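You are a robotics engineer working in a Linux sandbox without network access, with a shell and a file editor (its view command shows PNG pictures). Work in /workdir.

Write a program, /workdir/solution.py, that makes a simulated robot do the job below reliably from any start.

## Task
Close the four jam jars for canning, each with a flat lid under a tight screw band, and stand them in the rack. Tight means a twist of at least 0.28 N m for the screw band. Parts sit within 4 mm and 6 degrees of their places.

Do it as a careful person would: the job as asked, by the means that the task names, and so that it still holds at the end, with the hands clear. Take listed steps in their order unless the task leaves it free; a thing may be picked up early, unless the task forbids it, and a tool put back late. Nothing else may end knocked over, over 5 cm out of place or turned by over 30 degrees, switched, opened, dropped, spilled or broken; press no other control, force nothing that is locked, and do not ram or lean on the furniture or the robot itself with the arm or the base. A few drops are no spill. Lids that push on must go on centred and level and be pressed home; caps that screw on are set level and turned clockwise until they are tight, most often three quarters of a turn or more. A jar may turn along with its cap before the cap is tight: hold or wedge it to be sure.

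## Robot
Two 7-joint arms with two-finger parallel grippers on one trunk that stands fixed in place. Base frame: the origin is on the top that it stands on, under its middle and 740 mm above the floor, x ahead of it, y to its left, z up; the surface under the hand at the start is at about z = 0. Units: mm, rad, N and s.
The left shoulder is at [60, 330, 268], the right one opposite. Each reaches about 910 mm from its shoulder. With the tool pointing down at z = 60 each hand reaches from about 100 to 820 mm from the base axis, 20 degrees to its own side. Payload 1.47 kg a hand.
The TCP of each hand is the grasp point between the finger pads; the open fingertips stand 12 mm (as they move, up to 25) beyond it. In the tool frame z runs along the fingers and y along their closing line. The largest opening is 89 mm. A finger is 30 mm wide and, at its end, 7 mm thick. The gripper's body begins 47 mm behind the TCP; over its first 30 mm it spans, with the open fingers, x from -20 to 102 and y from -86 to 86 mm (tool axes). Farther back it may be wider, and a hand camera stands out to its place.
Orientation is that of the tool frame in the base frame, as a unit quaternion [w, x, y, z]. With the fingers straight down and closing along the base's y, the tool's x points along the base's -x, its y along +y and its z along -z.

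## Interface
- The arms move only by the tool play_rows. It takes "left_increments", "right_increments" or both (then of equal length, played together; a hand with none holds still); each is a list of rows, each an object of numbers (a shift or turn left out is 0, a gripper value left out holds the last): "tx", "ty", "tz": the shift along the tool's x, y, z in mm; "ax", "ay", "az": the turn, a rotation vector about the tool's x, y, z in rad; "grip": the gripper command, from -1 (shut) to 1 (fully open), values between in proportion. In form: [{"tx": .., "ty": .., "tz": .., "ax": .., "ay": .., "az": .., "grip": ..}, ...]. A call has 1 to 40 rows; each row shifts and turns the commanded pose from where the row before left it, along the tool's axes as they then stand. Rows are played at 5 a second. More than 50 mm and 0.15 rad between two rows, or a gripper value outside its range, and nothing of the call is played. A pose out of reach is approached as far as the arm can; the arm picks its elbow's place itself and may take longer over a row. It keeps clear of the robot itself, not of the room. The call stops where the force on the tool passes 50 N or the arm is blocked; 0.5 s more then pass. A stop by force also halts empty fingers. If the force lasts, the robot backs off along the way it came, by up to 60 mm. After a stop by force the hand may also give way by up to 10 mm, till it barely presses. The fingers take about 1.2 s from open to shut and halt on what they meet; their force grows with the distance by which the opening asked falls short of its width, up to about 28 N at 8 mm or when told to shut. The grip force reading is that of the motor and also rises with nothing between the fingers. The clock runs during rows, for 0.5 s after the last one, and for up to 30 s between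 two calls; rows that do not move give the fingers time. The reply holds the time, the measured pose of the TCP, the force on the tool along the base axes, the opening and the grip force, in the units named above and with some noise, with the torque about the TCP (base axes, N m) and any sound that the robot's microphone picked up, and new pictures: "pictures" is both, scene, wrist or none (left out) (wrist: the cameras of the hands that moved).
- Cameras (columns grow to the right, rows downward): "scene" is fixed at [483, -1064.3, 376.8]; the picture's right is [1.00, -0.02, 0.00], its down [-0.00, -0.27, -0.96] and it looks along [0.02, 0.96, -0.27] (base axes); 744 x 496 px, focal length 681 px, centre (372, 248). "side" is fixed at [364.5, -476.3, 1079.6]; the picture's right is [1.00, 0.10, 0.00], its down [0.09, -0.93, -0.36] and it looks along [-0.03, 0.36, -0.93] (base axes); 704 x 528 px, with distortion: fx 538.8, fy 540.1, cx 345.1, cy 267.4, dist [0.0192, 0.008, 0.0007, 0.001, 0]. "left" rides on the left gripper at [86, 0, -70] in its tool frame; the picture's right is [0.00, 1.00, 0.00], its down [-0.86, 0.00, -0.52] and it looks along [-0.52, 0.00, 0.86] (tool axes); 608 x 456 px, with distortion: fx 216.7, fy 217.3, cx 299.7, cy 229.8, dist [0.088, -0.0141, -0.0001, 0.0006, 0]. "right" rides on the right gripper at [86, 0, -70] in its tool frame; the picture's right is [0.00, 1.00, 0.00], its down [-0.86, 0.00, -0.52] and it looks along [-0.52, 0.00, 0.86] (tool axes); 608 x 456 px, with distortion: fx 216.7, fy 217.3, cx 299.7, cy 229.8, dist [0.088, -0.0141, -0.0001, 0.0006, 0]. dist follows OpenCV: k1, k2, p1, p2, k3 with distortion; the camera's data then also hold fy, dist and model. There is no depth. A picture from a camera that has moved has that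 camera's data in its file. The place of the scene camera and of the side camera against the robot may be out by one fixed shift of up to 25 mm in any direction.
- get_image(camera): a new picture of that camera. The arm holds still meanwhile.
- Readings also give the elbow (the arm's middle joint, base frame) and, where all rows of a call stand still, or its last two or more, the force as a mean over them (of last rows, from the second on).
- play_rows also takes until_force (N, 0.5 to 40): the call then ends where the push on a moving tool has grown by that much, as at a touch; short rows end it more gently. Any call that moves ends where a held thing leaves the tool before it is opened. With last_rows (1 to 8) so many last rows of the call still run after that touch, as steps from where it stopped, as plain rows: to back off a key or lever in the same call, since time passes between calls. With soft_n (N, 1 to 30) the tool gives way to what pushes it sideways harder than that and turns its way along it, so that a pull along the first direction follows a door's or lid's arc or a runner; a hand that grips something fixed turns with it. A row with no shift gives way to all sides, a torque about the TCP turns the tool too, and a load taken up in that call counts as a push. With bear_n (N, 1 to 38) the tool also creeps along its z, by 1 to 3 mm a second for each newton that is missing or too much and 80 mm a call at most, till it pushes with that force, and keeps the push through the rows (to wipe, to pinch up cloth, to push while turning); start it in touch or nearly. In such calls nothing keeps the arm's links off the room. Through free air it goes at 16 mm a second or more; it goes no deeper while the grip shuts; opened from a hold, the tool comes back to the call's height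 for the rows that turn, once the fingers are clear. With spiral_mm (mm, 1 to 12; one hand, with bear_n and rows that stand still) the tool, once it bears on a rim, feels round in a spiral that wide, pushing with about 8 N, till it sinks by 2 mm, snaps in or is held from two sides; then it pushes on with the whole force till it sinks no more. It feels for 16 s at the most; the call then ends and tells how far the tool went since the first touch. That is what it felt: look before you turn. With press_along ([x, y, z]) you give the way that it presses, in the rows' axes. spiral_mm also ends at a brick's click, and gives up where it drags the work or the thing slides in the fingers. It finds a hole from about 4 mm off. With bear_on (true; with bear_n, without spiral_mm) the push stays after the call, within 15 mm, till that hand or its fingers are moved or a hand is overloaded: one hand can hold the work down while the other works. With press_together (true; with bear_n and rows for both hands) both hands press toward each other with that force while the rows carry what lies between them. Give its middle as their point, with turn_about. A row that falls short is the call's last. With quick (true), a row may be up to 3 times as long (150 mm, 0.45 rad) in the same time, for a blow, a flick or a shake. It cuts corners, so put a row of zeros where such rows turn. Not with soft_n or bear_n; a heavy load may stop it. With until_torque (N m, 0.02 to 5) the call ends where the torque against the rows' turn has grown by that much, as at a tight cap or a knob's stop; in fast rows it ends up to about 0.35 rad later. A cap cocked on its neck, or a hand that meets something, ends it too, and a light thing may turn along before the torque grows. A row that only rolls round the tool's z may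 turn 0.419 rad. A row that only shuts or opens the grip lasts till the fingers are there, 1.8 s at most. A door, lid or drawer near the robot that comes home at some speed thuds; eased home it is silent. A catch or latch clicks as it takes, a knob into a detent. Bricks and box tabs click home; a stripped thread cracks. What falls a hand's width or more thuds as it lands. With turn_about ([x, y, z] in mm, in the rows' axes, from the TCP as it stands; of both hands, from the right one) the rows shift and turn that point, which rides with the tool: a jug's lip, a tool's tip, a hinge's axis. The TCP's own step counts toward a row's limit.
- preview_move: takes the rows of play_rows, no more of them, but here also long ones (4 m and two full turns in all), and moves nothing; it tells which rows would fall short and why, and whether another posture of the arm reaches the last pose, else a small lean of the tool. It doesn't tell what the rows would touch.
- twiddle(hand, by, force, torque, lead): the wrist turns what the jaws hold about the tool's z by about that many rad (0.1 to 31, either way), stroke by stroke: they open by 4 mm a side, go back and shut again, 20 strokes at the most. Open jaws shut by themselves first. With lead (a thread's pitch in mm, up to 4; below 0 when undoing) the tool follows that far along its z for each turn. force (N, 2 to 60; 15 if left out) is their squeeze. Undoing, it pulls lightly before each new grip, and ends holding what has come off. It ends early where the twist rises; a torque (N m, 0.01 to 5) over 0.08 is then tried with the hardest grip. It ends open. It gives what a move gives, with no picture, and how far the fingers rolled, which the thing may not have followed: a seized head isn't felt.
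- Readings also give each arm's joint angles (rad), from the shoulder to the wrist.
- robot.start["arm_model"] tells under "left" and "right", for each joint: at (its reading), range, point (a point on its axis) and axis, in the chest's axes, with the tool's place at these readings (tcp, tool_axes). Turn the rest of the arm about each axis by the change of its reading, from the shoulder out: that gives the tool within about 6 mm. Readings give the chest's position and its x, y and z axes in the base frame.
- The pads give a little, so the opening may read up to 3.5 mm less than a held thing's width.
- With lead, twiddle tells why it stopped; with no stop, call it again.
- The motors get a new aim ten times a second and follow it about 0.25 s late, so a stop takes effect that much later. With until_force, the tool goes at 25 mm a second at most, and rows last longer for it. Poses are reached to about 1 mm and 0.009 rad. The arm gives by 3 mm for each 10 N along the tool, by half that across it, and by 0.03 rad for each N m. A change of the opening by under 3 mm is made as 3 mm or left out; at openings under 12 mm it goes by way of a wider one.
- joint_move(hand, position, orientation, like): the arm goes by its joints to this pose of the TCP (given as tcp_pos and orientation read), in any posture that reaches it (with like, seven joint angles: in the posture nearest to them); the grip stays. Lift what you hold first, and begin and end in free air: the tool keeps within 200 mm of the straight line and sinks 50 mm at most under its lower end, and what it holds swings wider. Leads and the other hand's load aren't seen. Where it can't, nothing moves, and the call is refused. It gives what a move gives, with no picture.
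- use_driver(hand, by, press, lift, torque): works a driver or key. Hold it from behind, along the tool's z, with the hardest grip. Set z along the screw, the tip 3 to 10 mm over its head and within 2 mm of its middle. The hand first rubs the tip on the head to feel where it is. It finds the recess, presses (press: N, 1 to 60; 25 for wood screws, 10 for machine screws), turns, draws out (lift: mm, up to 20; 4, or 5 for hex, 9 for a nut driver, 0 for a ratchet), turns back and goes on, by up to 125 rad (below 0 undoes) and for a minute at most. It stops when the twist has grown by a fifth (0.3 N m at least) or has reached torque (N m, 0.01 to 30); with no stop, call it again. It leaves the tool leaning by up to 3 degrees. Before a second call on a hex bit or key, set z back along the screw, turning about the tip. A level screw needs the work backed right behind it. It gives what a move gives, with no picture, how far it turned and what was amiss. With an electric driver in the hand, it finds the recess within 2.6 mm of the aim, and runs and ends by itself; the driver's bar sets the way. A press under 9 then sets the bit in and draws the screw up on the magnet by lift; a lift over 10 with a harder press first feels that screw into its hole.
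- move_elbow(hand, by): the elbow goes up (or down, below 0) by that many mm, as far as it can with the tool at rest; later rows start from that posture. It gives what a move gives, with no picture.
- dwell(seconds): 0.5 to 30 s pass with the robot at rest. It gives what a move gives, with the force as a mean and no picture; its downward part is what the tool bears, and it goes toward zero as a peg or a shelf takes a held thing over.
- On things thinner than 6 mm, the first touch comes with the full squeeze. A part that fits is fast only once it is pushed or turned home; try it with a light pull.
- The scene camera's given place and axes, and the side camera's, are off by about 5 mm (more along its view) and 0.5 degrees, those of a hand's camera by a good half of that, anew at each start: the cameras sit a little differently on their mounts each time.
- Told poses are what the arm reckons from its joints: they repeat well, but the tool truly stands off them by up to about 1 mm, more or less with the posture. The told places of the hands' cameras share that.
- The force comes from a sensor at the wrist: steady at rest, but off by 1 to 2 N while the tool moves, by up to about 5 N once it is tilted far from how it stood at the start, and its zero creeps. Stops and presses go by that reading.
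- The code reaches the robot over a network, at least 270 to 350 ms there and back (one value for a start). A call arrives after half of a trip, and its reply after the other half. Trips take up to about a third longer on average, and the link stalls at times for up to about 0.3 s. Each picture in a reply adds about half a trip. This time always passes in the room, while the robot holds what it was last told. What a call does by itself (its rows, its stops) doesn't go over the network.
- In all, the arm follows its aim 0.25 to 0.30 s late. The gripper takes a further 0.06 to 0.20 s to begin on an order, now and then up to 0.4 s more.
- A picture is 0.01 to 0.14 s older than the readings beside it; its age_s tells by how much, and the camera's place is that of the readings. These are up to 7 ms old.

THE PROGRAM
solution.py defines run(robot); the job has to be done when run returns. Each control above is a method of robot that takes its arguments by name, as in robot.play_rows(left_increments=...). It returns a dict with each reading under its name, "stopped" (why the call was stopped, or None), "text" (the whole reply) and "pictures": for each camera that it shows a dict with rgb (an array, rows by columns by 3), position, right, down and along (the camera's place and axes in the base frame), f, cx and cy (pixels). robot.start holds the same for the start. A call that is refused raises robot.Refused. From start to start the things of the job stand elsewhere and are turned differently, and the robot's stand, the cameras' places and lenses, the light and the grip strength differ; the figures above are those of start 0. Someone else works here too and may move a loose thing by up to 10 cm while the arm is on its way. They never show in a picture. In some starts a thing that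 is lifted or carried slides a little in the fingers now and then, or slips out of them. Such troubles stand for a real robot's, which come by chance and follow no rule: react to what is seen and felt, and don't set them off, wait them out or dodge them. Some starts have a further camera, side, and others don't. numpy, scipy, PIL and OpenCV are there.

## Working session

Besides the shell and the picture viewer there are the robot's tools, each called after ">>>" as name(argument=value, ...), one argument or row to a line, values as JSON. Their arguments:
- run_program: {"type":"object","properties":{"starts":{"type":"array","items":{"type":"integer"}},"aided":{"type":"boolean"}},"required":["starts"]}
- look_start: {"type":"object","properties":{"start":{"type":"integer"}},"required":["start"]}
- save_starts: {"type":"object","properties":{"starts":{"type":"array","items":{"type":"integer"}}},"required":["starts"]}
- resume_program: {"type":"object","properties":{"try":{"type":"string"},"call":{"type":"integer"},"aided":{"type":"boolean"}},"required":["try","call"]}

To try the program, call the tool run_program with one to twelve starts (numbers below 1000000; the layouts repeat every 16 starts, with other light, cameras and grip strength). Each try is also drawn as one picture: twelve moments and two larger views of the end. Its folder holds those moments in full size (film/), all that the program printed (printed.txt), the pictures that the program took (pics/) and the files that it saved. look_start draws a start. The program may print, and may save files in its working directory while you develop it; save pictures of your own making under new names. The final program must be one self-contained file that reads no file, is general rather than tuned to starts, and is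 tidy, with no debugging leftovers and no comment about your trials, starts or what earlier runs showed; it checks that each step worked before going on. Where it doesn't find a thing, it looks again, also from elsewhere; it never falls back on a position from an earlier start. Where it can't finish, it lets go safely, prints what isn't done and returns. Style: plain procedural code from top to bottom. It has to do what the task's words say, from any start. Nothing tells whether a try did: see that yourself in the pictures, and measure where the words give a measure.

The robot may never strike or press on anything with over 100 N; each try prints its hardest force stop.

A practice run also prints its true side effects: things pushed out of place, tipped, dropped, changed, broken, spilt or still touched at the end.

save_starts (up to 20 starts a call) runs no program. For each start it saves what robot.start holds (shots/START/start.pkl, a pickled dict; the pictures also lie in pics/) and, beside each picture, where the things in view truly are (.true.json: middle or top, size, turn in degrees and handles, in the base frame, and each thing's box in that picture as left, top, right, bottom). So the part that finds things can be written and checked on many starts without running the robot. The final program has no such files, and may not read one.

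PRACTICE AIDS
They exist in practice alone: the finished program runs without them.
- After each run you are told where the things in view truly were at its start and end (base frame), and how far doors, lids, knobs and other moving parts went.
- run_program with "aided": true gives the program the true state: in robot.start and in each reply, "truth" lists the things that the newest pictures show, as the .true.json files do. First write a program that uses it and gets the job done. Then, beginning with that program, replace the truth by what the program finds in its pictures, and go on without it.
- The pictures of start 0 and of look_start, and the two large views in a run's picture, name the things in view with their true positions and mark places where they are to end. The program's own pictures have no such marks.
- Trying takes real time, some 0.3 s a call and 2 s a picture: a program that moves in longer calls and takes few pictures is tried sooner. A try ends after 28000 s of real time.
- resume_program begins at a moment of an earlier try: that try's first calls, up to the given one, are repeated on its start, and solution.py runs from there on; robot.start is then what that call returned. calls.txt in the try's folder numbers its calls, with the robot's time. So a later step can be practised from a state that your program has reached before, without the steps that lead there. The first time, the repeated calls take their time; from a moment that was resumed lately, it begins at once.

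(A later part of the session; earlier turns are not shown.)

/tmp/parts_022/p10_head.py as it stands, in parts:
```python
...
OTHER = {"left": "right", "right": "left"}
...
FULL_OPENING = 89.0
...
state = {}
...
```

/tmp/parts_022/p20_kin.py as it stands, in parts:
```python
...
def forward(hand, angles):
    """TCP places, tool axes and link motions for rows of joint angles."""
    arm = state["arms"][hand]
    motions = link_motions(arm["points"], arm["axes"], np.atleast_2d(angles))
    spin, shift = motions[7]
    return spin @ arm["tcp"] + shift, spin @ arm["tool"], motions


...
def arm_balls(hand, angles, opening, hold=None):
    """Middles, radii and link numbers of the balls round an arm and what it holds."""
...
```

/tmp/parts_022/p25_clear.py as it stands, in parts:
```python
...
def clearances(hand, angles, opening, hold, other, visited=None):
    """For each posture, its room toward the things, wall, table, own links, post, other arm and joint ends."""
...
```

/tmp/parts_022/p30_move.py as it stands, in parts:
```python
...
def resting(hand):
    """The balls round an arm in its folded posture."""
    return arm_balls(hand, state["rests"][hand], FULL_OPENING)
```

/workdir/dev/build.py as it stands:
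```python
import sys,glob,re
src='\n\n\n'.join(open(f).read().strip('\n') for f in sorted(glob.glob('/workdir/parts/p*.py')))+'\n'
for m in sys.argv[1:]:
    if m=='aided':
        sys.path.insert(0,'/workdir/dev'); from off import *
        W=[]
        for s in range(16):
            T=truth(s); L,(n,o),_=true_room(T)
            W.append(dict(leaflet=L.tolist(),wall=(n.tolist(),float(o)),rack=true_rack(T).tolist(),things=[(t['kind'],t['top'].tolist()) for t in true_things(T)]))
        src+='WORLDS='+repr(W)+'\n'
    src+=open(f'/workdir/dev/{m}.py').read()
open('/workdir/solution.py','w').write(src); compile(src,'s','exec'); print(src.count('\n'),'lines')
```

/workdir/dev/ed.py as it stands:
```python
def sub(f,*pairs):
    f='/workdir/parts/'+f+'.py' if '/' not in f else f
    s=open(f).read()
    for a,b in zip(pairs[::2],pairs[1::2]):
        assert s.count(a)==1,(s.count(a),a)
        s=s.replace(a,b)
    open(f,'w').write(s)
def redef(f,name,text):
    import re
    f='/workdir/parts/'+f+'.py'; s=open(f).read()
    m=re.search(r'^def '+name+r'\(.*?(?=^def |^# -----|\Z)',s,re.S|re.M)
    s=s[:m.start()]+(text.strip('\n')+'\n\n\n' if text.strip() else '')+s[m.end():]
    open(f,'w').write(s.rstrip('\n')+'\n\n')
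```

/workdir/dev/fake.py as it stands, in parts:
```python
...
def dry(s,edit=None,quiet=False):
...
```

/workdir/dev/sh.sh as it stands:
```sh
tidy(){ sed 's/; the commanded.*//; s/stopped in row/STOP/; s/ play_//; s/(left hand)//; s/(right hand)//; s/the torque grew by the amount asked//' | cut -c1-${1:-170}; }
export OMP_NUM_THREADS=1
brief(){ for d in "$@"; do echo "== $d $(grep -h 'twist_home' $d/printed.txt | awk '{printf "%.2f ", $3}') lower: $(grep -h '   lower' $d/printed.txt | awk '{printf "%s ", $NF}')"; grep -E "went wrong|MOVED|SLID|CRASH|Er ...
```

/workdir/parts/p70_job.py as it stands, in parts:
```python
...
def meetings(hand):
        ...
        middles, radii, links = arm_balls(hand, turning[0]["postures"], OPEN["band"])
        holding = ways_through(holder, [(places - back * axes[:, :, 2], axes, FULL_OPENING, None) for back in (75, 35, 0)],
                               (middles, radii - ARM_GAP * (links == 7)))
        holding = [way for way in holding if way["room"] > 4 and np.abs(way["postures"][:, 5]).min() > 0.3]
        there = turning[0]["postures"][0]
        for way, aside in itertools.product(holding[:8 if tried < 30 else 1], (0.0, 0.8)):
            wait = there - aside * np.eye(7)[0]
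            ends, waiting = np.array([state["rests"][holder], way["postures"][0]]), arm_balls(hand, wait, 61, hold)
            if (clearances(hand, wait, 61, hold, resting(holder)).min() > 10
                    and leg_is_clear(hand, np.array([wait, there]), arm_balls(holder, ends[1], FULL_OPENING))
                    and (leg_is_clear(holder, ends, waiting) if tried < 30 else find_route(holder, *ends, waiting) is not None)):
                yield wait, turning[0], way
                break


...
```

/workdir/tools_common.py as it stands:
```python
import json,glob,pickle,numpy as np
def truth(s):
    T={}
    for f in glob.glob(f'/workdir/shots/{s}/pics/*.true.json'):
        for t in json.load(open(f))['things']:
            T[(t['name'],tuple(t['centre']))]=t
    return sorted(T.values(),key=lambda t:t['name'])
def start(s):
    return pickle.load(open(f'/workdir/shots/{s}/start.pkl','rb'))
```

```bash
cd /workdir/dev; cat > t_ref.py <<'EOF'
import re,glob,numpy as np,collections
C=collections.Counter();where={}
for f in sorted(glob.glob('/workdir/runs/0[12]*/printed.txt')):
    last={}
    for l in open(f):
        m=re.match(r'\s+\[(\d+)\] (l|r) (\w+).*? t=([\d.]+) p=\[(.*?)\]',l)
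        if m: last[m[2]]=m[5]
        m=re.search(r'joint_move (l|r) REFUSED (.*?); .*?(\[.*?\]) (\[.*\])',l)
        if m: k=(f.split('/')[3],m[1],m[3],m[4]); C[k]+=1; where[k]=last.get('r' if m[1]=='l' else 'l')
for k,c in C.items():
    if c>=5 and k[0]>'013': print(c,*k,where[k])
EOF
python t_ref.py; cat ../parts/p20_kin.py | sed -n 1,150p
```

```text
7 013_start67 l [240.   4. 204.] [1.69, 0.43, -0.1, 1.98, -0.81, 1.9, -0.55] 507.3, -231.2, 247.5
7 014_start87 l [344. -90. 204.] [1.65, 0.47, -0.21, 1.96, -1.2, 1.55, -0.72] 505.8, -401.4, 249.3
21 014_start90 r [344.  90. 204.] [1.18, 0.48, 0.33, 1.95, -1.35, 1.74, -0.67] 505.9, 400.6, 248.3
9 022_start119 l [ 361. -117.  204.] [1.23, 0.86, 0.27, 1.32, -1.2, 2.06, -0.77] 503.7, -399.6, 248.9
18 022_start119 l [344. -90. 204.] [1.18, 0.48, 0.33, 1.95, -1.35, 1.73, -0.67] 504.4, -399.7, 248.5
9 022_start122 r [361. 117. 204.] [1.23, 0.86, 0.27, 1.32, -1.2, 2.06, -0.77] 503.7, 400.1, 247.8
18 022_start122 r [344.  90. 204.] [1.18, 0.48, 0.33, 1.95, -1.35, 1.73, -0.67] 504.0, 399.1, 248.5

# ---------------------------------------------------------------- arm model

def link_motions(points, axes, angles):
    """Turn and shift of each link, from the base out, for each row of joint angles."""
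    spin = np.tile(np.eye(3), (len(angles), 1, 1))
    shift = np.zeros((len(angles), 3))
    motions = [(spin, shift)]
    for point, axis, angle in zip(points, axes, angles.T):
        step = turn(angle[:, None] * axis)
        shift = shift + np.einsum("nij,nj->ni", spin, point - step @ point)
        spin = spin @ step
        motions.append((spin, shift))
    return motions


def string_balls(capsules):
    """Rows of (link, x, y, z, radius) that fill the capsules."""
    balls = []
    for link, a, b, radius in capsules:
        count = int(np.ceil(length(np.subtract(a, b)) / radius)) + 1
        balls += [(link, *middle, radius) for middle in np.linspace(a, b, count)]
    return np.array(balls)


def read_arm(start, hand):
    """The arm's joints, tool and links as they stand with all joints at zero."""
    model = start["arm_model"][hand]
    chest = np.array(start["chest position"])
    points = np.array(model["point"]) + chest
    axes = np.array(model["axis"]) / length(np.array(model["axis"]))[:, None]
    motions = [(spin[0], shift[0]) for spin, shift in link_motions(points, axes, -np.array([model["at"]]))]
    spin, shift = motions[7]
    balls = string_balls(ARM_CAPSULES)
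    balls[:, 1:4] = balls[:, 1:4] * [1, MIRROR[hand], 1] + points[0]
    return {
        "points": np.array([s @ point + t for (s, t), point in zip(motions, points)]),
        "axes": np.array([s @ axis for (s, _), axis in zip(motions, axes)]),
        "tcp": spin @ (np.array(model["tcp"]) + chest) + shift,
        "tool": turn(turn_vector(spin @ np.array(model["tool_axes"]).T)),
        "range": np.array(model["range"]),
        "shoulder": points[0],
        "balls": balls,
    }


def forward(hand, angles):
    """TCP places, tool axes and link motions for rows of joint angles."""
    arm = state["arms"][hand]
    motions = link_motions(arm["points"], arm["axes"], np.atleast_2d(angles))
    spin, shift = motions[7]
    return spin @ arm["tcp"] + shift, spin @ arm["tool"], motions


def solve(hand, places, axes, seeds):
    """Joint angles near the seeds for the poses, and whether each of them reaches its pose."""
    arm = state["arms"][hand]
    angles = np.array(np.atleast_2d(seeds), float)
    lever = 300.0
    for _ in range(25):
        tcp, tool, motions = forward(hand, angles)
        error = np.hstack([(places - tcp) / lever, turn_vector(axes @ tool.transpose(0, 2, 1))])
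        if np.abs(error).max() < 1e-4:
            break
        columns = []
        for (spin, shift), point, axis in zip(motions, arm["points"], arm["axes"]):
            along = spin @ axis
            columns.append(np.hstack([np.cross(along, tcp - spin @ point - shift) / lever, along]))
        jacobian = np.stack(columns, 2)
        square = jacobian @ jacobian.transpose(0, 2, 1) + 1e-3 * np.eye(6)
        step = (jacobian.transpose(0, 2, 1) @ np.linalg.solve(square, error[..., None]))[..., 0]
        angles += step / np.maximum(1, np.abs(step).max(1, keepdims=True) / 0.3)
    return angles, np.abs(error).max(1) < 2e-3


def elbow_up(hand, places, axes, swings=0.0, rolls=0.0):
    """Postures that come close to the poses, as seeds: the elbow swung from straight up, the forearm rolled."""
    arm = state["arms"][hand]
    upper, fore = arm["points"][3] - arm["points"][1], arm["points"][5] - arm["points"][3]
    offset, _, tool_length = np.abs(arm["tcp"] - arm["points"][5])
    side = np.sign(np.cos(rolls))
    offset = side * offset
    wrist = places - tool_length * axes[:, :, 2] - arm["shoulder"]
    out = heading(bearing(wrist))
    pitch = np.arctan2((axes[:, :, 2] * out).sum(1), -axes[:, 2, 2]).clip(-0.7, 1.4)
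    radius, height = length(wrist[:, :2]) - offset * np.cos(pitch), wrist[:, 2] - offset * np.sin(pitch)
    a, b, c = length(upper), length(fore), np.hypot(radius, height)
    rise = np.arccos(np.clip((a * a + c * c - b * b) / (2 * a * c), -1, 1))
    bend = np.arccos(np.clip((c * c - a * a - b * b) / (2 * a * b), -1, 1))
    angles = np.zeros((len(places), 7))
    angles[:, 0] = MIRROR[hand] * bearing(wrist) - 0.7 * swings
    angles[:, 2], angles[:, 4] = swings, rolls - 0.4 * swings
    angles[:, 1] = np.arctan2(radius, height) - rise - np.arctan2(upper[0], upper[2])
    angles[:, 3] = bend + np.arctan2(upper[0], upper[2]) - np.arctan2(fore[0], fore[2])
    angles[:, 5] = side * (np.pi - pitch - angles[:, 1] - angles[:, 3])
    rest = forward(hand, angles)[1].transpose(0, 2, 1) @ axes
    angles[:, 6] = MIRROR[hand] * np.arctan2(rest[:, 1, 0] - rest[:, 0, 1], rest[:, 0, 0] + rest[:, 1, 1])
    return angles


def joint_room(hand, angles):
    """How far the postures are from a joint's end or from a stretched elbow."""
    low, high = state["arms"][hand]["range"].T
    return np.minimum(np.minimum(angles - low, high - angles).min(-1), angles[..., 3] - 0.55)


def hand_balls(opening):
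    """Balls round the gripper and its camera, in tool axes."""
    half, tip = opening / 2, tip_length(opening)
    capsules = [(7, (3, -28, -66), (3, 28, -66), 27), (7, (0, -16, -110), (0, 16, -110), 38),
                (7, (91, 0, -77), (91, 0, -77), 21), (7, (50, 0, -112), (70, 0, -98), 13)]
    for side in (-1, 1):
        capsules += [(7, (-10, side * (half + 4), tip - 6), (10, side * (half + 4), tip - 6), 6),
                     (7, (-8, side * (half + 8), tip - 22), (8, side * (half + 8), tip - 22), 9),
                     (7, (0, side * (half + 16), tip - 45), (0, side * (half + 34), tip - 73), 14),
                     (7, (-44, side * 9, -87), (-44, side * 9, -102), 21)]
    return string_balls(capsules)


def load_balls(hold):
    """Balls round the edges of a held thing, in tool axes. They count as link 8."""
    up = tool_down(0.0, hold["lean"])[2]
    across = np.cross([0, 1, 0], up)
    kind = hold["thing"]["kind"]
    size = 10.0 if kind == "jar" else 7.0
    ring = (RADIUS[kind] + 1 - size) * heading(np.arange(10) * np.pi / 5)[:, :2] @ [across, (0, 1, 0)]
    depths = (15, 42, BAND_HOME - size) if kind == "jar" else (HEIGHT[kind] / 2,)
    return np.array([(8, *(hold["offset"] - depth * up + point), size) for depth in depths for point in ring])


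def arm_balls(hand, angles, opening, hold=None):
    """Middles, radii and link numbers of the balls round an arm and what it holds."""
    tcp, tool, motions = forward(hand, angles)
    links, gripper = state["arms"][hand]["balls"], hand_balls(opening)
    if hold:
        gripper = np.vstack([gripper, load_balls(hold)])
    middles = [links[links[:, 0] == link, 1:4] @ spin.transpose(0, 2, 1) + shift[:, None]
               for link, (spin, shift) in enumerate(motions)]
    middles.append(gripper[:, 1:4] @ tool.transpose(0, 2, 1) + tcp[:, None])
    balls = np.vstack([links, gripper])
    return np.concatenate(middles, 1), balls[:, 4], balls[:, 0]


def balls_now(hand):
    return arm_balls(hand, joints(hand), opening_of(hand), state["holds"][hand])
```

```bash
cd /workdir/dev; cat off.py | head -60; cat fake.py | head -70
```

```text
import sys,os,glob,time; sys.path[:0]=['/workdir/dev','/workdir']
from tools_common import *; from mont import mont
for f in sorted(glob.glob('/workdir/parts/p*.py')): exec(compile(open(f).read(),f,'exec'))
np.set_printoptions(precision=2,suppress=True,linewidth=170)
KIND={'flat lid':'lid','screw band':'band','strawberry jam jar':'jar'}
def boot(d):
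    state.clear(); state.update(reading=d,arms={h:read_arm(d,h) for h in HANDS},mounts={},post=string_balls(POST_CAPSULES),holds={h:None for h in HANDS},things=[],stands=[],footprints=[],searches=0,rack=None,rack_found=False)
def true_room(T):
    L=[t for t in T if t['name']=='leaflet'][0]; lids=[t for t in T if t['name']=='flat lid']
    C=np.mean([t['centre'] for t in lids],0)*[1,1,0]; n=heading(np.radians(lids[0]['yaw'])+np.pi/2)
    return np.array([*L['centre'][:2],np.radians(L['yaw'])]),(n,n@C+460),C
def true_things(T):
    return [new_thing(KIND.get(t['name'],'jar'),at_height(t['centre'],{'lid':25,'band':14.5,'jar':76}[KIND.get(t['name'],'jar')])) for t in T if t['name'] in KIND or 'jar' in t['name']]
def true_rack(T):
    R=[t for t in T if 'rack' in t['name']][0]; return np.array([*R['centre'][:2],np.radians(R['yaw'])])
def true_world(s):
    boot(start(s)); T=truth(s); state['leaflet'],state['wall'],_=true_room(T)
    state['things']=true_things(T); state['rack']=true_rack(T)
    state['stands']=[(at_height(t['top'],20),28) for t in lying('lid')]
    state['rests']={h:find_rest(h) for h in HANDS}
def loadp(f):
    D=pickle.load(open(f,'rb')); D['raw']['rgb']=cv2.imdecode(D['raw']['rgb'],1); return D
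def runpics(run,ctx=None):
    out=[]
    for f in sorted(glob.glob(f'/workdir/runs/{run}/p[0-9]*.pkl')):
        D=loadp(f); D['f']=f[-8:-4]
        if ctx is None or D['ctx'] in ctx: out.append(D)
    return out
def dev(D):
    state['reading']=D['reading']; state['holds']=D['state']['holds']; return develop(D['raw'],D['camera'])
def truths(D):
    """(kind, top centre, tilt) of true things in a logged picture"""
    out=[]
    for t in D['truth'] or []:
        k=t['name'].split()[-1]
        if k in RADIUS: out.append((k,at_height(t['centre'],t['foot_top_z'][1]),t['tilt']))
    return out
def startpics(s,cams=('left','right')):
    d=start(s); boot(d); return [develop(d['pictures'][c],c) for c in cams if c in d['pictures']]
def run7(s,ctx=None):
    true_world(s); state['mounts']=pickle.load(open('/workdir/dev/mounts007.pkl','rb'))[s]; return runpics(f'007_start{s}',ctx)
def crop(P,c,half=65,k=3,circles=()):
    u,v=project(P,np.array([c]))[0].round().astype(int); im=cv2.copyMakeBorder(P['rgb'],300,300,300,300,0)[v+300-half:v+300+half,u+300-half:u+300+half]
    im=cv2.resize(im,None,fx=k,fy=k,interpolation=cv2.INTER_CUBIC)
    for pts in circles:
        for q in (project(P,pts)-[u-half,v-half]+.5)*k-.5: cv2.circle(im,(int(round(q[0])),int(round(q[1]))),1,(0,255,255),-1)
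    return im
circ=lambda c,r,n=24:c+r*heading(np.arange(n)*2*np.pi/n)
def runlog(run,ctx=None):
    """logged pictures of a real-vision run, with the state set for each"""
    boot(pickle.load(open(f'/workdir/runs/{run}/start.pkl','rb')))
    Ds=runpics(run); mounts=Ds[-1]['state']['mounts']; last=Ds[-1]['state']
    for D in Ds:
        if ctx is None or D['ctx'] in ctx:
            state.update(D['state']); state.update(mounts=mounts,leaflet=last['leaflet'],wall=last['wall']); yield D,dev(D)
def pic(run,n):
    boot(pickle.load(open(f'/workdir/runs/{run}/start.pkl','rb'))); D=loadp(f'/workdir/runs/{run}/p{n:03d}.pkl'); state.update(D['state']); return dev(D)
def show(rows): cv2.imwrite('/workdir/view/m.png',np.vstack([np.hstack(r) for r in rows])[...,::-1])
"""kinematic dry run of the planner with perfect knowledge"""
import off; from off import *
class Fake:
    class Refused(Exception): pass
    def __init__(s,d): s.r={k:v for k,v in d.items() if k!='pictures'}; s.r['stopped']=None; s.n=0; s.tw=0; s.minroom=99; s.log=[]
    def set(s,h,q):
        p,R,_=forward(h,q); s.r=dict(s.r); s.r[h+'_joint angles']=np.ravel(q); s.r[h+'_tcp_pos']=p[0]; s.r[h+'_orientation']=np.roll(Rotation.from_matrix(R[0]).as_quat(),1)
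    def joint_move(s,hand,like,**k): s.set(hand,np.array(like)); s.r['stopped']=None; s.n+=1; return s.r
    def preview_move(s,**k): return {'text':'ok'}
    def dwell(s,**k):
        for h in HANDS:
            H=state['holds'][h]; s.r[h+'_mean force']=[0,0,-2.3 if H and H['thing']['kind']=='jar' else 0]; s.r[h+'_torque']=[0,0,s.tw]
        return s.r
    def play_rows(s,until_force=None,until_torque=None,**k):
        h='left' if 'left_increments' in k else 'right'; rows=k[h+'_increments']; s.r['stopped']=None
        if 'grip' in rows[0]:
            w=(rows[0]['grip']+1)*44.5
            s.r[h+'_gripper_width']=w if w>60 else 53.2 if w>1 else 59.; s.tw=0
            return s.r
        p,R=state['aims'][h]; q=joints(h)
        if until_force==3.5: rows=rows[:7]; s.r['stopped']='force'
        if until_torque==0.15: s.tw=.45; s.r['stopped']='torque'
        for r in rows:
            p=p+R@[r['tx'],r['ty'],r['tz']]; R=R@turn([r['ax'],r['ay'],r['az']]); q,ok=solve(h,p[None],R[None],q)
        s.set(h,q[0]); s.r[h+'_torque']=[0,0,s.tw]; return s.r
off.look=lambda hand,target:True
off.pinpoint=lambda *a:True
off.snap=lambda h:None
LOG=[]
def spy(name,f):
    g=getattr(off,name)
    def w(*a):
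        LOG.append(f(*a)); return g(*a)
    setattr(off,name,w)
xy=lambda t:'%d,%d'%tuple(t['top'][:2])
spy('take',lambda h,t,l:f"{h[0].upper()}:{t['kind']}({xy(t)}){'@%.1f'%l if l else ''}")
spy('put_lid',lambda h,j:f'>({xy(j)})'); spy('run_band_down',lambda h,j:'>screw'); spy('tighten',lambda h:'>T'); spy('stow',lambda h,r:'>rack\n   '); spy('set_aside',lambda h:'>ASIDE')
def dry(s,edit=None,quiet=False):
    true_world(s); n,o=state['wall']; state['wall']=(n,o+10)
    if edit: edit()
    state['rests']={h:find_rest(h) for h in HANDS}
    F=Fake(start(s)); state.update(robot=F,aims={},jar=None,busy=None,footprints=np.array([t['top'] for t in lying()]))
    for h in HANDS: F.set(h,state['rests'][h])
    state['reading']=F.r; LOG.clear(); t=time.time(); err=''
    try:
        for k in range(45):
            held=[h for h in HANDS if state['holds'][h]]
            if held: off.use_load(held[0])
            elif all(j['stage']==RACKED for j in lying('jar')): break
            else: off.take_next()
        else: err='LOOP'
    except Trouble as e: err='TROUBLE '+str(e)
    if err or not quiet: print(s,err,f'{time.time()-t:.0f}s moves {F.n}\n   ',' '.join(LOG),flush=True)
    return err
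if __name__=='__main__':
    for s in map(int,sys.argv[1:]): dry(s)
```

```bash
cd /workdir/dev; source sh.sh; cat > t_meet.py <<'EOF'
import fake; from fake import *
_m=off.meetings
def m(hand):
    for wait,t,w in _m(hand):
        waiting=arm_balls(hand,wait,61,state['holds'][hand])
        print('  meet',hand,forward(hand,wait)[0][0].round(),forward(OTHER[hand],w['postures'][0])[0][0].round(),clearances(OTHER[hand],w['postures'][0],FULL_OPENING,None,waiting).round()[0],round(w['room']))
        yield wait,t,w
off.meetings=m
for s in map(int,sys.argv[1:]): print(s); dry(s,quiet=True)
EOF
timeout 560 python t_meet.py 7 10 1
```

```text
7
  meet right [ 461. -442.  249.] [ 339. -128.  204.] [ 55. 234. 107. 273. 106.   3. 158.] 8
  meet right [ 461. -442.  249.] [ 339. -128.  204.] [ 55. 234. 107. 273. 106.   3. 158.] 8
  meet right [ 461. -442.  249.] [ 339. -128.  204.] [ 55. 234. 107. 273. 106.   3. 158.] 8
  meet right [ 504. -400.  249.] [339. -74. 204.] [ 46. 236. 107. 273.  91.  33. 137.] 8
10
  meet left [505. 400. 249.] [361. 117. 204.] [ 54. 233. 107. 204. 132. -29. 109.] 8
  meet left [505. 400. 249.] [344.  90. 204.] [ 67. 236. 107. 272. 103. -22. 174.] 8
  meet left [505. 400. 249.] [344.  90. 204.] [ 67. 236. 107. 272. 103. -22. 174.] 8
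  meet left [505. 400. 249.] [339.  74. 204.] [ 35. 236. 107. 273.  91.  33. 136.] 8
1
  meet left [540. -60. 249.] [ 552. -141.  204.] [109. 579. 107. 273. 210.  38. 184.] 8
  meet right [ 674. -403.  248.] [477.   8. 204.] [ 75.  82. 107. 271. 186. 104. 185.] 8
  meet right [ 546. -443.  249.] [525.   9. 204.] [ 41.  79. 107. 254. 194. 319. 134.] 8
  meet right [ 546. -443.  249.] [525.   9. 204.] [ 41.  79. 107. 254. 194. 319. 134.] 8
```

```bash
cd /workdir/dev; source sh.sh; cat > e14.py <<'EOF'
from ed import *
sub('p70_job','''resting(holder)).min() > 10
''','''resting(holder)).min() > 10
                    and clearances(holder, ends[1], FULL_OPENING, None, waiting).min() > 4
''')
EOF
python e14.py; (timeout 570 python t_meet.py 7 10 0 2 3 4 5 6 > /tmp/m1.txt 2>&1 &) ; timeout 570 python t_meet.py 8 9 11 12 13 14 15 > /tmp/m2.txt 2>&1; sleep 5; cat /tmp/m1.txt /tmp/m2.txt | uniq | cut -c1-120
```

```text
8
  meet right [ 240. -180.  249.] [ 302. -127.  204.] [ 33.  92. 107. 273. 202.  29. 174.] 8
  meet left [360.  60. 249.] [426.  12. 204.] [ 29. 197. 107. 250. 195.  30. 140.] 8
9
  meet left [360. -60. 249.] [ 357. -142.  204.] [ 63.  54. 107. 144. 201.  37.  56.] 8
  meet right [480.  -0. 249.] [532.  63. 204.] [ 50. 189. 107. 246. 200.  30. 111.] 8
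  meet left [360. -60. 249.] [320.  12. 204.] [ 89. 284. 107. 224. 117.  22. 152.] 8
11
  meet right [540. -60. 299.] [ 478. -114.  254.] [104. 284. 157. 259. 118.  29. 103.] 8
  meet right [540. -60. 299.] [ 478. -114.  254.] [ 68. 284. 157. 259. 118.  29. 103.] 8
  meet left [540. -60. 248.] [ 582. -130.  204.] [105. 213. 107. 270. 223.  30. 103.] 8
12
  meet left [480. 300. 249.] [435. 232. 204.] [ 32. 284. 107. 187. 145.  29.  33.] 8
  meet left [480. 300. 249.] [435. 232. 204.] [ 53. 207. 107. 187. 161.  29.  33.] 8
  meet right [540. 120. 249.] [543. 202. 204.] [ 89. 320. 107. 272. 215.  29. 170.] 8
13
  meet left [420.  -0. 299.] [380.  71. 254.] [118. 284. 157. 189. 106.  30.  88.] 8
  meet left [420.   0. 299.] [380.  71. 254.] [ 72. 284. 157. 189. 106.  30.  88.] 8
  meet right [540. 120. 249.] [575. 194. 204.] [ 88. 271. 107. 247. 211.  30. 118.] 8
14
  meet left [420. 180. 299.] [373. 113. 254.] [104. 277. 157. 162. 160.  30.   5.] 5
  meet left [420. 180. 299.] [373. 113. 254.] [ 69. 277. 157. 162. 160.  30.   5.] 5
15
  meet left [674. 403. 248.] [477.  -8. 204.] [ 52.  81. 107. 271. 186.  94. 185.] 8
  meet right [480. -60. 249.] [537.  -2. 204.] [ 55. 411. 107. 263. 207.  30.  82.] 8
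  meet left [480.  60. 249.] [525.  -9. 204.] [ 27.  79. 107. 254. 194.  31. 134.] 7
  meet right [540.  60. 248.] [582. 130. 204.] [139. 551. 107. 269. 222.  29. 103.] 8
```

```bash
cd /workdir; python -c "
import cv2
a=cv2.imread('runs/022_start122/film/02_86s.png'); print(a.shape)
h,w=a.shape[:2]; c=a[int(.15*h):int(.7*h),int(.05*w):int(.5*w)]
cv2.imwrite('view/leaf.png',cv2.resize(c,None,fx=3,fy=3,interpolation=cv2.INTER_CUBIC))"
```

```text
(400, 640, 3)
```

View /workdir/view/leaf.png

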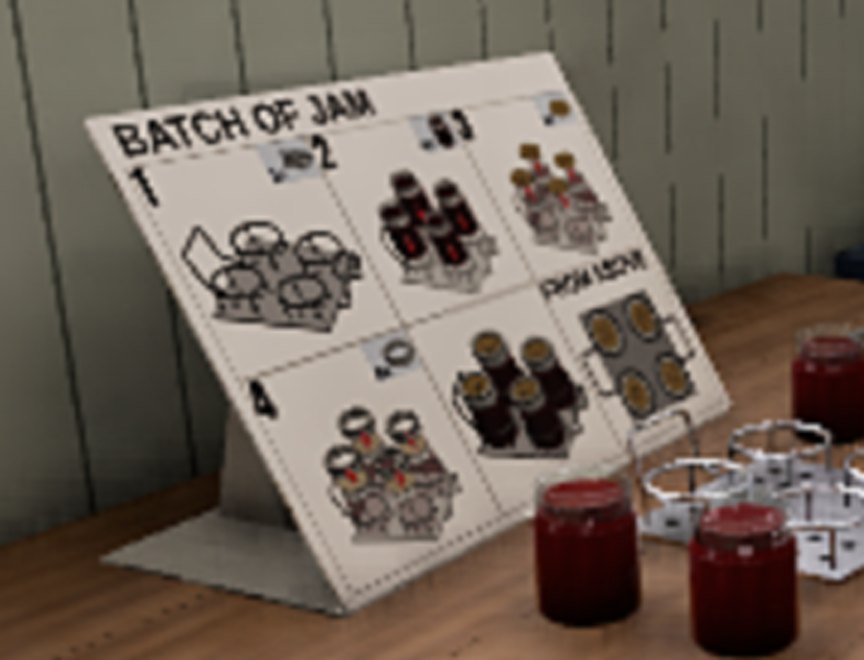

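```bash
cd /workdir/dev; sleep 30; pgrep -f t_meet; grep -vc meet /tmp/m1.txt; grep -v meet /tmp/m1.txt | tr '\n' ' '; head -10 /tmp/m1.txt; python build.py log
```

```text
8
7 10 0 2 3 4 5 6 7
  meet right [ 504. -400.  249.] [339. -74. 204.] [ 54. 236. 107. 273.  91.  33. 137.] 8
  meet right [ 504. -400.  249.] [339. -74. 204.] [ 54. 236. 107. 273.  91.  33. 137.] 8
  meet right [ 504. -400.  249.] [339. -74. 204.] [ 54. 236. 107. 273.  91.  33. 137.] 8
  meet right [ 504. -400.  249.] [339. -74. 204.] [ 46. 236. 107. 273.  91.  33. 137.] 8
10
  meet left [505. 400. 249.] [339.  74. 204.] [ 72. 236. 107. 273.  91.  33. 136.] 8
  meet left [505. 400. 249.] [339.  74. 204.] [ 72. 236. 107. 273.  91.  33. 136.] 8
  meet left [505. 400. 249.] [339.  74. 204.] [ 72. 236. 107. 273.  91.  33. 136.] 8
  meet left [505. 400. 249.] [339.  74. 204.] [ 35. 236. 107. 273.  91.  33. 136.] 8
1927 lines
```

>>> run_program(
  starts=[131,132,133,134,135,138,139,140],
)

```text
start 131: the program ran to its end; ended at 869 s after 460 calls; force stops 0; side effects: none; picture: runs/023_start131/film.png
truly, at the start (base frame, mm): canning rack middle [380.0, -202.0, 27.0], turned 47.0 degrees; strawberry jam jar middle [217.0, 112.0, 38.0], turned 47.0 degrees; flat lid middle [182.0, 27.0, 22.0], turned -45.0 degrees; strawberry jam jar middle [301.0, -372.0, 38.0], turned 166.0 degrees; flat lid middle [592.0, -383.0, 22.0], turned -45.0 degrees; strawberry jam jar middle [-57.0, -145.0, 38.0], turned -137.0 degrees; flat lid middle [115.0, -41.0, 22.0], turned -45.0 degrees; strawberry jam jar middle [483.0, -346.0, 38.0], turned 15.0 degrees; flat lid middle [525.0, -451.0, 22.0], turned -45.0 degrees; screw band middle [71.0, 176.0, 7.0], turned -52.0 degrees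; screw band middle [464.0, -521.0, 7.0], turned 45.0 degrees; screw band middle [141.0, -219.0, 7.0], turned -74.0 degrees; screw band middle [613.0, -527.0, 7.0], turned 174.0 degrees; leaflet middle [524.0, 41.0, 133.0], turned -48.0 degrees
truly, at the end (base frame, mm): canning rack middle [380.0, -202.0, 27.0], turned 47.0 degrees; strawberry jam jar middle [377.0, -139.0, 46.0], turned -143.0 degrees; flat lid middle [378.0, -139.0, 84.0], turned 138.0 degrees; strawberry jam jar middle [444.0, -202.0, 46.0], turned 57.0 degrees; flat lid middle [444.0, -202.0, 84.0], turned -128.0 degrees; strawberry jam jar middle [316.0, -205.0, 46.0], turned -33.0 degrees; flat lid middle [315.0, -205.0, 84.0], turned -164.0 degrees; strawberry jam jar middle [383.0, -266.0, 46.0], turned -177.0 degrees; flat lid middle [383.0, -266.0, 84.0], turned 107.0 degrees; screw band middle [377.0, -139.0, 81.0], turned 177.0 degrees; screw band middle [383.0, -266.0, 81.0], turned -71.0 degrees; screw band middle [316.0, -205.0, 81.0], turned -140.0 degrees; screw band middle [444.0, -202.0, 81.0], turned -163.0 degrees; leaflet middle [524.0, 41.0, 133.0], turned -48.0 degrees

start 132: the program ran to its end; ended at 988 s after 485 calls; force stops 0; side effects: none; picture: runs/023_start132/film.png
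truly, at the start (base frame, mm): canning rack middle [387.0, 2.0, 27.0], turned 70.0 degrees; strawberry jam jar middle [210.0, 68.0, 38.0], turned 113.0 degrees; flat lid middle [110.0, 48.0, 22.0], turned 0.0 degrees; strawberry jam jar middle [574.0, 42.0, 38.0], turned 17.0 degrees; flat lid middle [690.0, 48.0, 22.0], turned 0.0 degrees; strawberry jam jar middle [94.0, -192.0, 38.0], turned -96.0 degrees; flat lid middle [110.0, -48.0, 22.0], turned 0.0 degrees; strawberry jam jar middle [605.0, -89.0, 38.0], turned -88.0 degrees; flat lid middle [690.0, -48.0, 22.0], turned 0.0 degrees; screw band middle [17.0, -96.0, 7.0], turned -99.0 degrees; screw band middle [763.0, 179.0, 7.0], turned 174.0 degrees; screw band middle [246.0, -204.0, 7.0], turned 133.0 degrees; screw band middle [807.0, -62.0, 7.0], turned -2.0 degrees; leaflet middle [441.0, 308.0, 133.0], turned -13.0 degrees
truly, at the end (base frame, mm): canning rack middle [387.0, 2.0, 27.0], turned 70.0 degrees; strawberry jam jar middle [414.0, -56.0, 46.0], turned -40.0 degrees; flat lid middle [444.0, 29.0, 84.0], turned 133.0 degrees; strawberry jam jar middle [361.0, 60.0, 46.0], turned -18.0 degrees; flat lid middle [329.0, -27.0, 84.0], turned -110.0 degrees; strawberry jam jar middle [444.0, 29.0, 46.0], turned 45.0 degrees; flat lid middle [361.0, 60.0, 84.0], turned -10.0 degrees; strawberry jam jar middle [329.0, -27.0, 46.0], turned 147.0 degrees; flat lid middle [415.0, -56.0, 84.0], turned -138.0 degrees; screw band middle [361.0, 60.0, 81.0], turned 72.0 degrees; screw band middle [414.0, -56.0, 81.0], turned 58.0 degrees; screw band middle [444.0, 29.0, 81.0], turned 54.0 degrees; screw band middle [329.0, -27.0, 81.0], turned -14.0 degrees; leaflet middle [441.0, 308.0, 133.0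], turned -13.0 degrees

start 133: the program ran to its end; ended at 1113 s after 564 calls; force stops 0; side effects: none; picture: runs/023_start133/film.png
truly, at the start (base frame, mm): canning rack middle [298.0, -126.0, 27.0], turned -37.0 degrees; strawberry jam jar middle [274.0, 163.0, 38.0], turned 56.0 degrees; flat lid middle [182.0, 98.0, 22.0], turned -45.0 degrees; strawberry jam jar middle [447.0, -54.0, 38.0], turned -122.0 degrees; flat lid middle [592.0, -313.0, 22.0], turned -45.0 degrees; strawberry jam jar middle [80.0, 121.0, 38.0], turned -156.0 degrees; flat lid middle [115.0, 30.0, 22.0], turned -45.0 degrees; strawberry jam jar middle [484.0, -216.0, 38.0], turned 88.0 degrees; flat lid middle [525.0, -381.0, 22.0], turned -45.0 degrees; screw band middle [360.0, 26.0, 7.0], turned 26.0 degrees; screw band middle [708.0, -342.0, 7.0], turned 7.0 degrees; screw band middle [249.0, 326.0, 7.0], turned 135.0 degrees; screw band middle [607.0, -499.0, 7.0], turned 171.0 degrees; leaflet middle [553.0, 131.0, 133.0], turned -52.0 degrees
truly, at the end (base frame, mm): canning rack middle [298.0, -126.0, 27.0], turned -37.0 degrees; strawberry jam jar middle [361.0, -117.0, 46.0], turned 43.0 degrees; flat lid middle [234.0, -135.0, 84.0], turned 31.0 degrees; strawberry jam jar middle [288.0, -63.0, 46.0], turned 77.0 degrees; flat lid middle [361.0, -116.0, 84.0], turned -12.0 degrees; strawberry jam jar middle [307.0, -189.0, 46.0], turned -115.0 degrees; flat lid middle [288.0, -63.0, 84.0], turned 78.0 degrees; strawberry jam jar middle [234.0, -135.0, 46.0], turned -150.0 degrees; flat lid middle [307.0, -189.0, 84.0], turned -173.0 degrees; screw band middle [234.0, -135.0, 81.0], turned -166.0 degrees; screw band middle [361.0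, -117.0, 81.0], turned -172.0 degrees; screw band middle [288.0, -63.0, 81.0], turned -26.0 degrees; screw band middle [307.0, -189.0, 81.0], turned -139.0 degrees; leaflet middle [553.0, 131.0, 133.0], turned -52.0 degrees

start 134: the program ran to its end; ended at 2318 s after 1049 calls; force stops 0; side effects: none; picture: runs/023_start134/film.png
truly, at the start (base frame, mm): canning rack middle [287.0, 60.0, 27.0], turned 154.0 degrees; strawberry jam jar middle [688.0, 380.0, 38.0], turned -164.0 degrees; flat lid middle [522.0, 242.0, 22.0], turned -135.0 degrees; strawberry jam jar middle [196.0, -115.0, 38.0], turned -2.0 degrees; flat lid middle [112.0, -168.0, 22.0], turned -135.0 degrees; strawberry jam jar middle [372.0, 257.0, 38.0], turned -102.0 degrees; flat lid middle [454.0, 310.0, 22.0], turned -135.0 degrees; strawberry jam jar middle [-95.0, -195.0, 38.0], turned -146.0 degrees; flat lid middle [44.0, -100.0, 22.0], turned -135.0 degrees; screw band middle [595.0, 144.0, 7.0], turned -54.0 degrees; screw band middle [236.0, -306.0, 7.0], turned 157.0 degrees; screw band middle [484.0, 407.0, 7.0], turned 69.0 degrees; screw band middle [145.0, -229.0, 7.0], turned -4.0 degrees; leaflet middle [548.0, -164.0, 133.0], turned -137.0 degrees
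truly, at the end (base frame, mm): canning rack middle [287.0, 59.0, 27.0], turned 154.0 degrees; strawberry jam jar middle [277.0, 60.0, 56.0], turned 3.0 degrees; flat lid middle [348.0, 81.0, 84.0], turned 74.0 degrees; strawberry jam jar middle [307.0, -1.0, 46.0], turned -107.0 degrees; flat lid middle [306.0, -2.0, 84.0], turned 104.0 degrees; strawberry jam jar middle [266.0, 118.0, 46.0], turned 90.0 degrees; flat lid middle [246.0, 57.0, 77.0], turned 56.0 degrees; strawberry jam jar middle [349.0, 81.0, 46.0], turned 150.0 degrees; flat lid middle [266.0, 118.0, 84.0], turned -112.0 degrees; screw band middle [249.0, 57.0, 76.0], turned -94.0 degrees; screw band middle [266.0, 118.0, 81.0], turned -25.0 degrees; screw band middle [349.0, 81.0, 81.0], turned -10.0 degrees; screw band middle [307.0, -1.0, 81.0], turned 30.0 degrees; leaflet middle [548.0, -164.0, 133.0], turned -137.0 degrees

start 135: the program ran to its end; ended at 951 s after 476 calls; force stops 0; side effects: none; picture: runs/023_start135/film.png
truly, at the start (base frame, mm): canning rack middle [353.0, -150.0, 27.0], turned -34.0 degrees; strawberry jam jar middle [236.0, 136.0, 38.0], turned 122.0 degrees; flat lid middle [182.0, 27.0, 22.0], turned -45.0 degrees; strawberry jam jar middle [572.0, -272.0, 38.0], turned -25.0 degrees; flat lid middle [592.0, -383.0, 22.0], turned -45.0 degrees; strawberry jam jar middle [279.0, -339.0, 38.0], turned 25.0 degrees; flat lid middle [115.0, -41.0, 22.0], turned -45.0 degrees; strawberry jam jar middle [449.0, -362.0, 38.0], turned 173.0 degrees; flat lid middle [525.0, -451.0, 22.0], turned -45.0 degrees; screw band middle [95.0, 180.0, 7.0], turned 36.0 degrees; screw band middle [674.0, -422.0, 7.0], turned 104.0 degrees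; screw band middle [147.0, -247.0, 7.0], turned -151.0 degrees; screw band middle [678.0, -562.0, 7.0], turned -150.0 degrees; leaflet middle [667.0, -54.0, 133.0], turned -46.0 degrees
truly, at the end (base frame, mm): canning rack middle [353.0, -150.0, 27.0], turned -34.0 degrees; strawberry jam jar middle [341.0, -87.0, 46.0], turned 25.0 degrees; flat lid middle [291.0, -161.0, 84.0], turned -94.0 degrees; strawberry jam jar middle [291.0, -162.0, 46.0], turned -49.0 degrees; flat lid middle [416.0, -138.0, 84.0], turned -73.0 degrees; strawberry jam jar middle [416.0, -138.0, 46.0], turned -5.0 degrees; flat lid middle [341.0, -87.0, 84.0], turned -93.0 degrees; strawberry jam jar middle [365.0, -211.0, 46.0], turned 26.0 degrees; flat lid middle [365.0, -210.0, 84.0], turned 150.0 degrees; screw band middle [291.0, -162.0, 81.0], turned 123.0 degrees; screw band middle [365.0, -211.0, 81.0], turned 82.0 degrees; screw band middle [341.0, -87.0, 81.0], turned 64.0 degrees; screw band middle [416.0, -138.0, 81.0], turned -27.0 degrees; leaflet middle [667.0, -54.0, 133.0], turned -46.0 degrees

start 138: the program ran to its end; ended at 1008 s after 484 calls; force stops 0; side effects: none; picture: runs/023_start138/film.png
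truly, at the start (base frame, mm): canning rack middle [370.0, 127.0, 27.0], turned 134.0 degrees; strawberry jam jar middle [434.0, 284.0, 38.0], turned 117.0 degrees; flat lid middle [592.0, 383.0, 22.0], turned -135.0 degrees; strawberry jam jar middle [310.0, -41.0, 38.0], turned -24.0 degrees; flat lid middle [182.0, -27.0, 22.0], turned -135.0 degrees; strawberry jam jar middle [511.0, 224.0, 38.0], turned -126.0 degrees; flat lid middle [524.0, 451.0, 22.0], turned -135.0 degrees; strawberry jam jar middle [308.0, 307.0, 38.0], turned -69.0 degrees; flat lid middle [115.0, 41.0, 22.0], turned -135.0 degrees; screw band middle [439.0, 514.0, 7.0], turned 146.0 degrees; screw band middle [215.0, -250.0, 7.0], turned -156.0 degrees; screw band middle [632.0, 482.0, 7.0], turned 17.0 degrees; screw band middle [23.0, -165.0, 7.0], turned -15.0 degrees; leaflet middle [579.0, -16.0, 133.0], turned -130.0 degrees
truly, at the end (base frame, mm): canning rack middle [370.0, 127.0, 27.0], turned 134.0 degrees; strawberry jam jar middle [371.0, 191.0, 46.0], turned -14.0 degrees; flat lid middle [434.0, 125.0, 84.0], turned 58.0 degrees; strawberry jam jar middle [369.0, 63.0, 46.0], turned -145.0 degrees; flat lid middle [369.0, 63.0, 84.0], turned 106.0 degrees; strawberry jam jar middle [433.0, 126.0, 46.0], turned 59.0 degrees; flat lid middle [371.0, 191.0, 84.0], turned 101.0 degrees; strawberry jam jar middle [307.0, 129.0, 46.0], turned 137.0 degrees; flat lid middle [306.0, 128.0, 84.0], turned 70.0 degrees; screw band middle [371.0, 191.0, 81.0], turned 145.0 degrees; screw band middle [307.0, 129.0, 81.0], turned -114.0 degrees; screw band middle [433.0, 126.0, 81.0], turned -92.0 degrees; screw band middle [369.0, 63.0, 81.0], turned 87.0 degrees; leaflet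 middle [579.0, -16.0, 133.0], turned -130.0 degrees

start 139: the program ran to its end; ended at 1051 s after 518 calls; force stops 0; side effects: none; picture: runs/023_start139/film.png
truly, at the start (base frame, mm): canning rack middle [392.0, -122.0, 27.0], turned 129.0 degrees; strawberry jam jar middle [261.0, -253.0, 38.0], turned -137.0 degrees; flat lid middle [182.0, 98.0, 22.0], turned -45.0 degrees; strawberry jam jar middle [607.0, -175.0, 38.0], turned 47.0 degrees; flat lid middle [592.0, -313.0, 22.0], turned -45.0 degrees; strawberry jam jar middle [59.0, 86.0, 38.0], turned -137.0 degrees; flat lid middle [115.0, 30.0, 22.0], turned -45.0 degrees; strawberry jam jar middle [712.0, -250.0, 38.0], turned -60.0 degrees; flat lid middle [525.0, -381.0, 22.0], turned -45.0 degrees; screw band middle [4.0, 154.0, 7.0], turned -49.0 degrees; screw band middle [709.0, -399.0, 7.0], turned 14.0 degrees; screw band middle [143.0, -175.0, 7.0], turned -56.0 degrees; screw band middle [601.0, -528.0, 7.0], turned -58.0 degrees; leaflet middle [540.0, 144.0, 133.0], turned -40.0 degrees
truly, at the end (base frame, mm): canning rack middle [392.0, -122.0, 27.0], turned 129.0 degrees; strawberry jam jar middle [398.0, -58.0, 46.0], turned 68.0 degrees; flat lid middle [328.0, -116.0, 84.0], turned 100.0 degrees; strawberry jam jar middle [329.0, -116.0, 46.0], turned -108.0 degrees; flat lid middle [455.0, -128.0, 84.0], turned 83.0 degrees; strawberry jam jar middle [387.0, -185.0, 46.0], turned 112.0 degrees; flat lid middle [398.0, -58.0, 84.0], turned 71.0 degrees; strawberry jam jar middle [456.0, -129.0, 46.0], turned 65.0 degrees; flat lid middle [388.0, -185.0, 84.0], turned -175.0 degrees; screw band middle [398.0, -58.0, 81.0], turned 24.0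 degrees; screw band middle [456.0, -129.0, 81.0], turned -73.0 degrees; screw band middle [329.0, -116.0, 81.0], turned 18.0 degrees; screw band middle [387.0, -185.0, 81.0], turned -11.0 degrees; leaflet middle [540.0, 144.0, 133.0], turned -40.0 degrees

start 140: the program ran to its end; ended at 910 s after 449 calls; force stops 0; side effects: none; picture: runs/023_start140/film.png
truly, at the start (base frame, mm): canning rack middle [295.0, 284.0, 27.0], turned -154.0 degrees; strawberry jam jar middle [506.0, 247.0, 38.0], turned 57.0 degrees; flat lid middle [593.0, 313.0, 22.0], turned -135.0 degrees; strawberry jam jar middle [393.0, 115.0, 38.0], turned -60.0 degrees; flat lid middle [182.0, -98.0, 22.0], turned -135.0 degrees; strawberry jam jar middle [609.0, 490.0, 38.0], turned 60.0 degrees; flat lid middle [525.0, 380.0, 22.0], turned -135.0 degrees; strawberry jam jar middle [236.0, 64.0, 38.0], turned -34.0 degrees; flat lid middle [115.0, -30.0, 22.0], turned -135.0 degrees; screw band middle [437.0, 438.0, 7.0], turned -117.0 degrees; screw band middle [292.0, -180.0, 7.0], turned 90.0 degrees; screw band middle [727.0, 394.0, 7.0], turned 79.0 degrees; screw band middle [110.0, 198.0, 7.0], turned 141.0 degrees; leaflet middle [569.0, -35.0, 133.0], turned -144.0 degrees
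truly, at the end (base frame, mm): canning rack middle [295.0, 284.0, 27.0], turned -154.0 degrees; strawberry jam jar middle [316.0, 344.0, 46.0], turned -49.0 degrees; flat lid middle [356.0, 264.0, 84.0], turned 108.0 degrees; strawberry jam jar middle [237.0, 304.0, 46.0], turned -90.0 degrees; flat lid middle [275.0, 224.0, 84.0], turned 176.0 degrees; strawberry jam jar middle [356.0, 264.0, 46.0], turned -101.0 degrees; flat lid middle [316.0, 345.0, 84.0], turned 108.0 degrees; strawberry jam jar middle [275.0, 224.0, 46.0], turned -85.0 degrees; flat lid middle [237.0, 304.0, 84.0], turned -144.0 degrees; screw band middle [316.0, 344.0, 81.0], turned -120.0 degrees; screw band middle [275.0, 224.0, 81.0], turned -164.0 degrees; screw band middle [356.0, 264.0, 81.0], turned 51.0 degrees; screw band middle [237.0, 304.0, 81.0], turned -159.0 degrees; leaflet middle [569.0, -35.0, 133.0], turned -144.0 degrees
```

```bash
cd /workdir; source dev/sh.sh; N=9 W=150 brief runs/023_*; grep -n "^STOW\|went wrong" runs/023_start134/printed.txt | head -20
```

```text
== runs/023_start131 0.66 0.54 0.52 0.65  lower: 0.0 5.9 -0.7 0.0 1.3 0.2 0.4 0.5 -0.1 -0.6 1.0 1.4 0.1 0.6 
      1    SLID [-0.1  0.   9. ] by [ 1.6  0.7 -0.1] lean 0.074 []
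      1 A step went wrong: the fingers met something above the band
      1    MOVED band [ 70.9 176.4  14.5] [ 43.5 127.2  14.5] []
      1 All four jars are closed tight and stand in the rack.
== runs/023_start132 0.57 0.49 0.51 0.47  lower: 0.5 2.3 1.2 0.3 2.7 0.6 -0.7 0.9 2.5 -0.3 1.0 1.1 0.3 0.9 1.4 0.5 
      1    MOVED jar [569.  48.  76.] [574.9  42.3  76. ] []
      1 All four jars are closed tight and stand in the rack.
== runs/023_start133 0.59 0.43 0.34 0.50  lower: 0.1 1.8 0.6 1.3 -0.1 2.3 0.7 1.0 0.5 0.9 0.7 1.1 -0.0 0.9 
      1    SLID [-2.4 -0.3 13.3] by [-2.4 -0.3  4.8] lean -0.002 []
      1 All four jars are closed tight and stand in the rack.
== runs/023_start134 0.60 0.52 0.56 0.66  lower: 0.2 1.7 0.6 1.0 -0.3 3.8 1.2 0.1 0.8 1.5 0.4 1.2 0.6 0.8 
      1    MOVED jar [ -94. -204.   76.] [ -94.4 -195.6   76. ] []
      1    SLID [-0.1 -1.2  1. ] by [-0.4 -1.2 -7.6] lean -0.003 []
      1    SLID [ 0.3 -1.2  1. ] by [ 0.6 -1.2 -7.1] lean -0.030 []
      1 A step went wrong: the jar slipped in the left hand
      1    SLID [ 1.3 -0.3 15.5] by [ 0.5 -0.3 -1.3] lean -0.307 []
      1 Not done: 1 of the jars are not closed tight and standing in the rack.
== runs/023_start135 0.58 0.43 0.45 0.66  lower: 2.2 -0.3 0.0 3.1 0.7 -0.3 0.2 -0.2 0.1 0.7 0.1 0.1 0.6 0.3 
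      1 All four jars are closed tight and stand in the rack.
== runs/023_start138 0.55 0.63 0.68 0.48  lower: 1.7 0.4 1.0 1.2 -0.0 0.2 0.4 0.0 0.5 0.8 1.2 -2.0 -0.3 1.3 
      1    SLID [0.1 0.2 7.5] by [ 1.6 -0.6 -0.2] lean 0.032 []
      1 All four jars are closed tight and stand in the rack.
== runs/023_start139 0.47 0.41 0.58 0.43  lower: 0.2 1.9 1.1 0.3 1.0 1.0 0.9 0.6 0.6 0.9 0.9 0.2 0.1 1.1 1.1 
      1    SLID [ 1.2 -0.   7.8] by [ 1.4 -0.  -1. ] lean -0.045 []
      1 A step went wrong: the fingers missed the band
      1    MOVED band [208.9 -31.2  14.5] [276.2  34.4  14.5] []
      1 All four jars are closed tight and stand in the rack.
== runs/023_start140 0.44 0.44 0.51 0.51  lower: 2.3 4.7 0.3 2.1 3.0 0.2 0.9 1.5 0.6 0.4 1.8 0.3 0.5 0.9 
      1    SLID [-3.9  0.9  6.7] by [-4.3  0.2 -2.1] lean -0.015 []
      1    SLID [1.5 0.1 7.8] by [ 1.1 -1.   0.3] lean 0.019 []
      1 All four jars are closed tight and stand in the rack.
182:STOW left 0 (real 605)
308:STOW left 1 (real 1156)
319:A step went wrong: the jar slipped in the left hand
1046:STOW left 1 (real 3095)
1194:STOW left 3 (real 3654)
```

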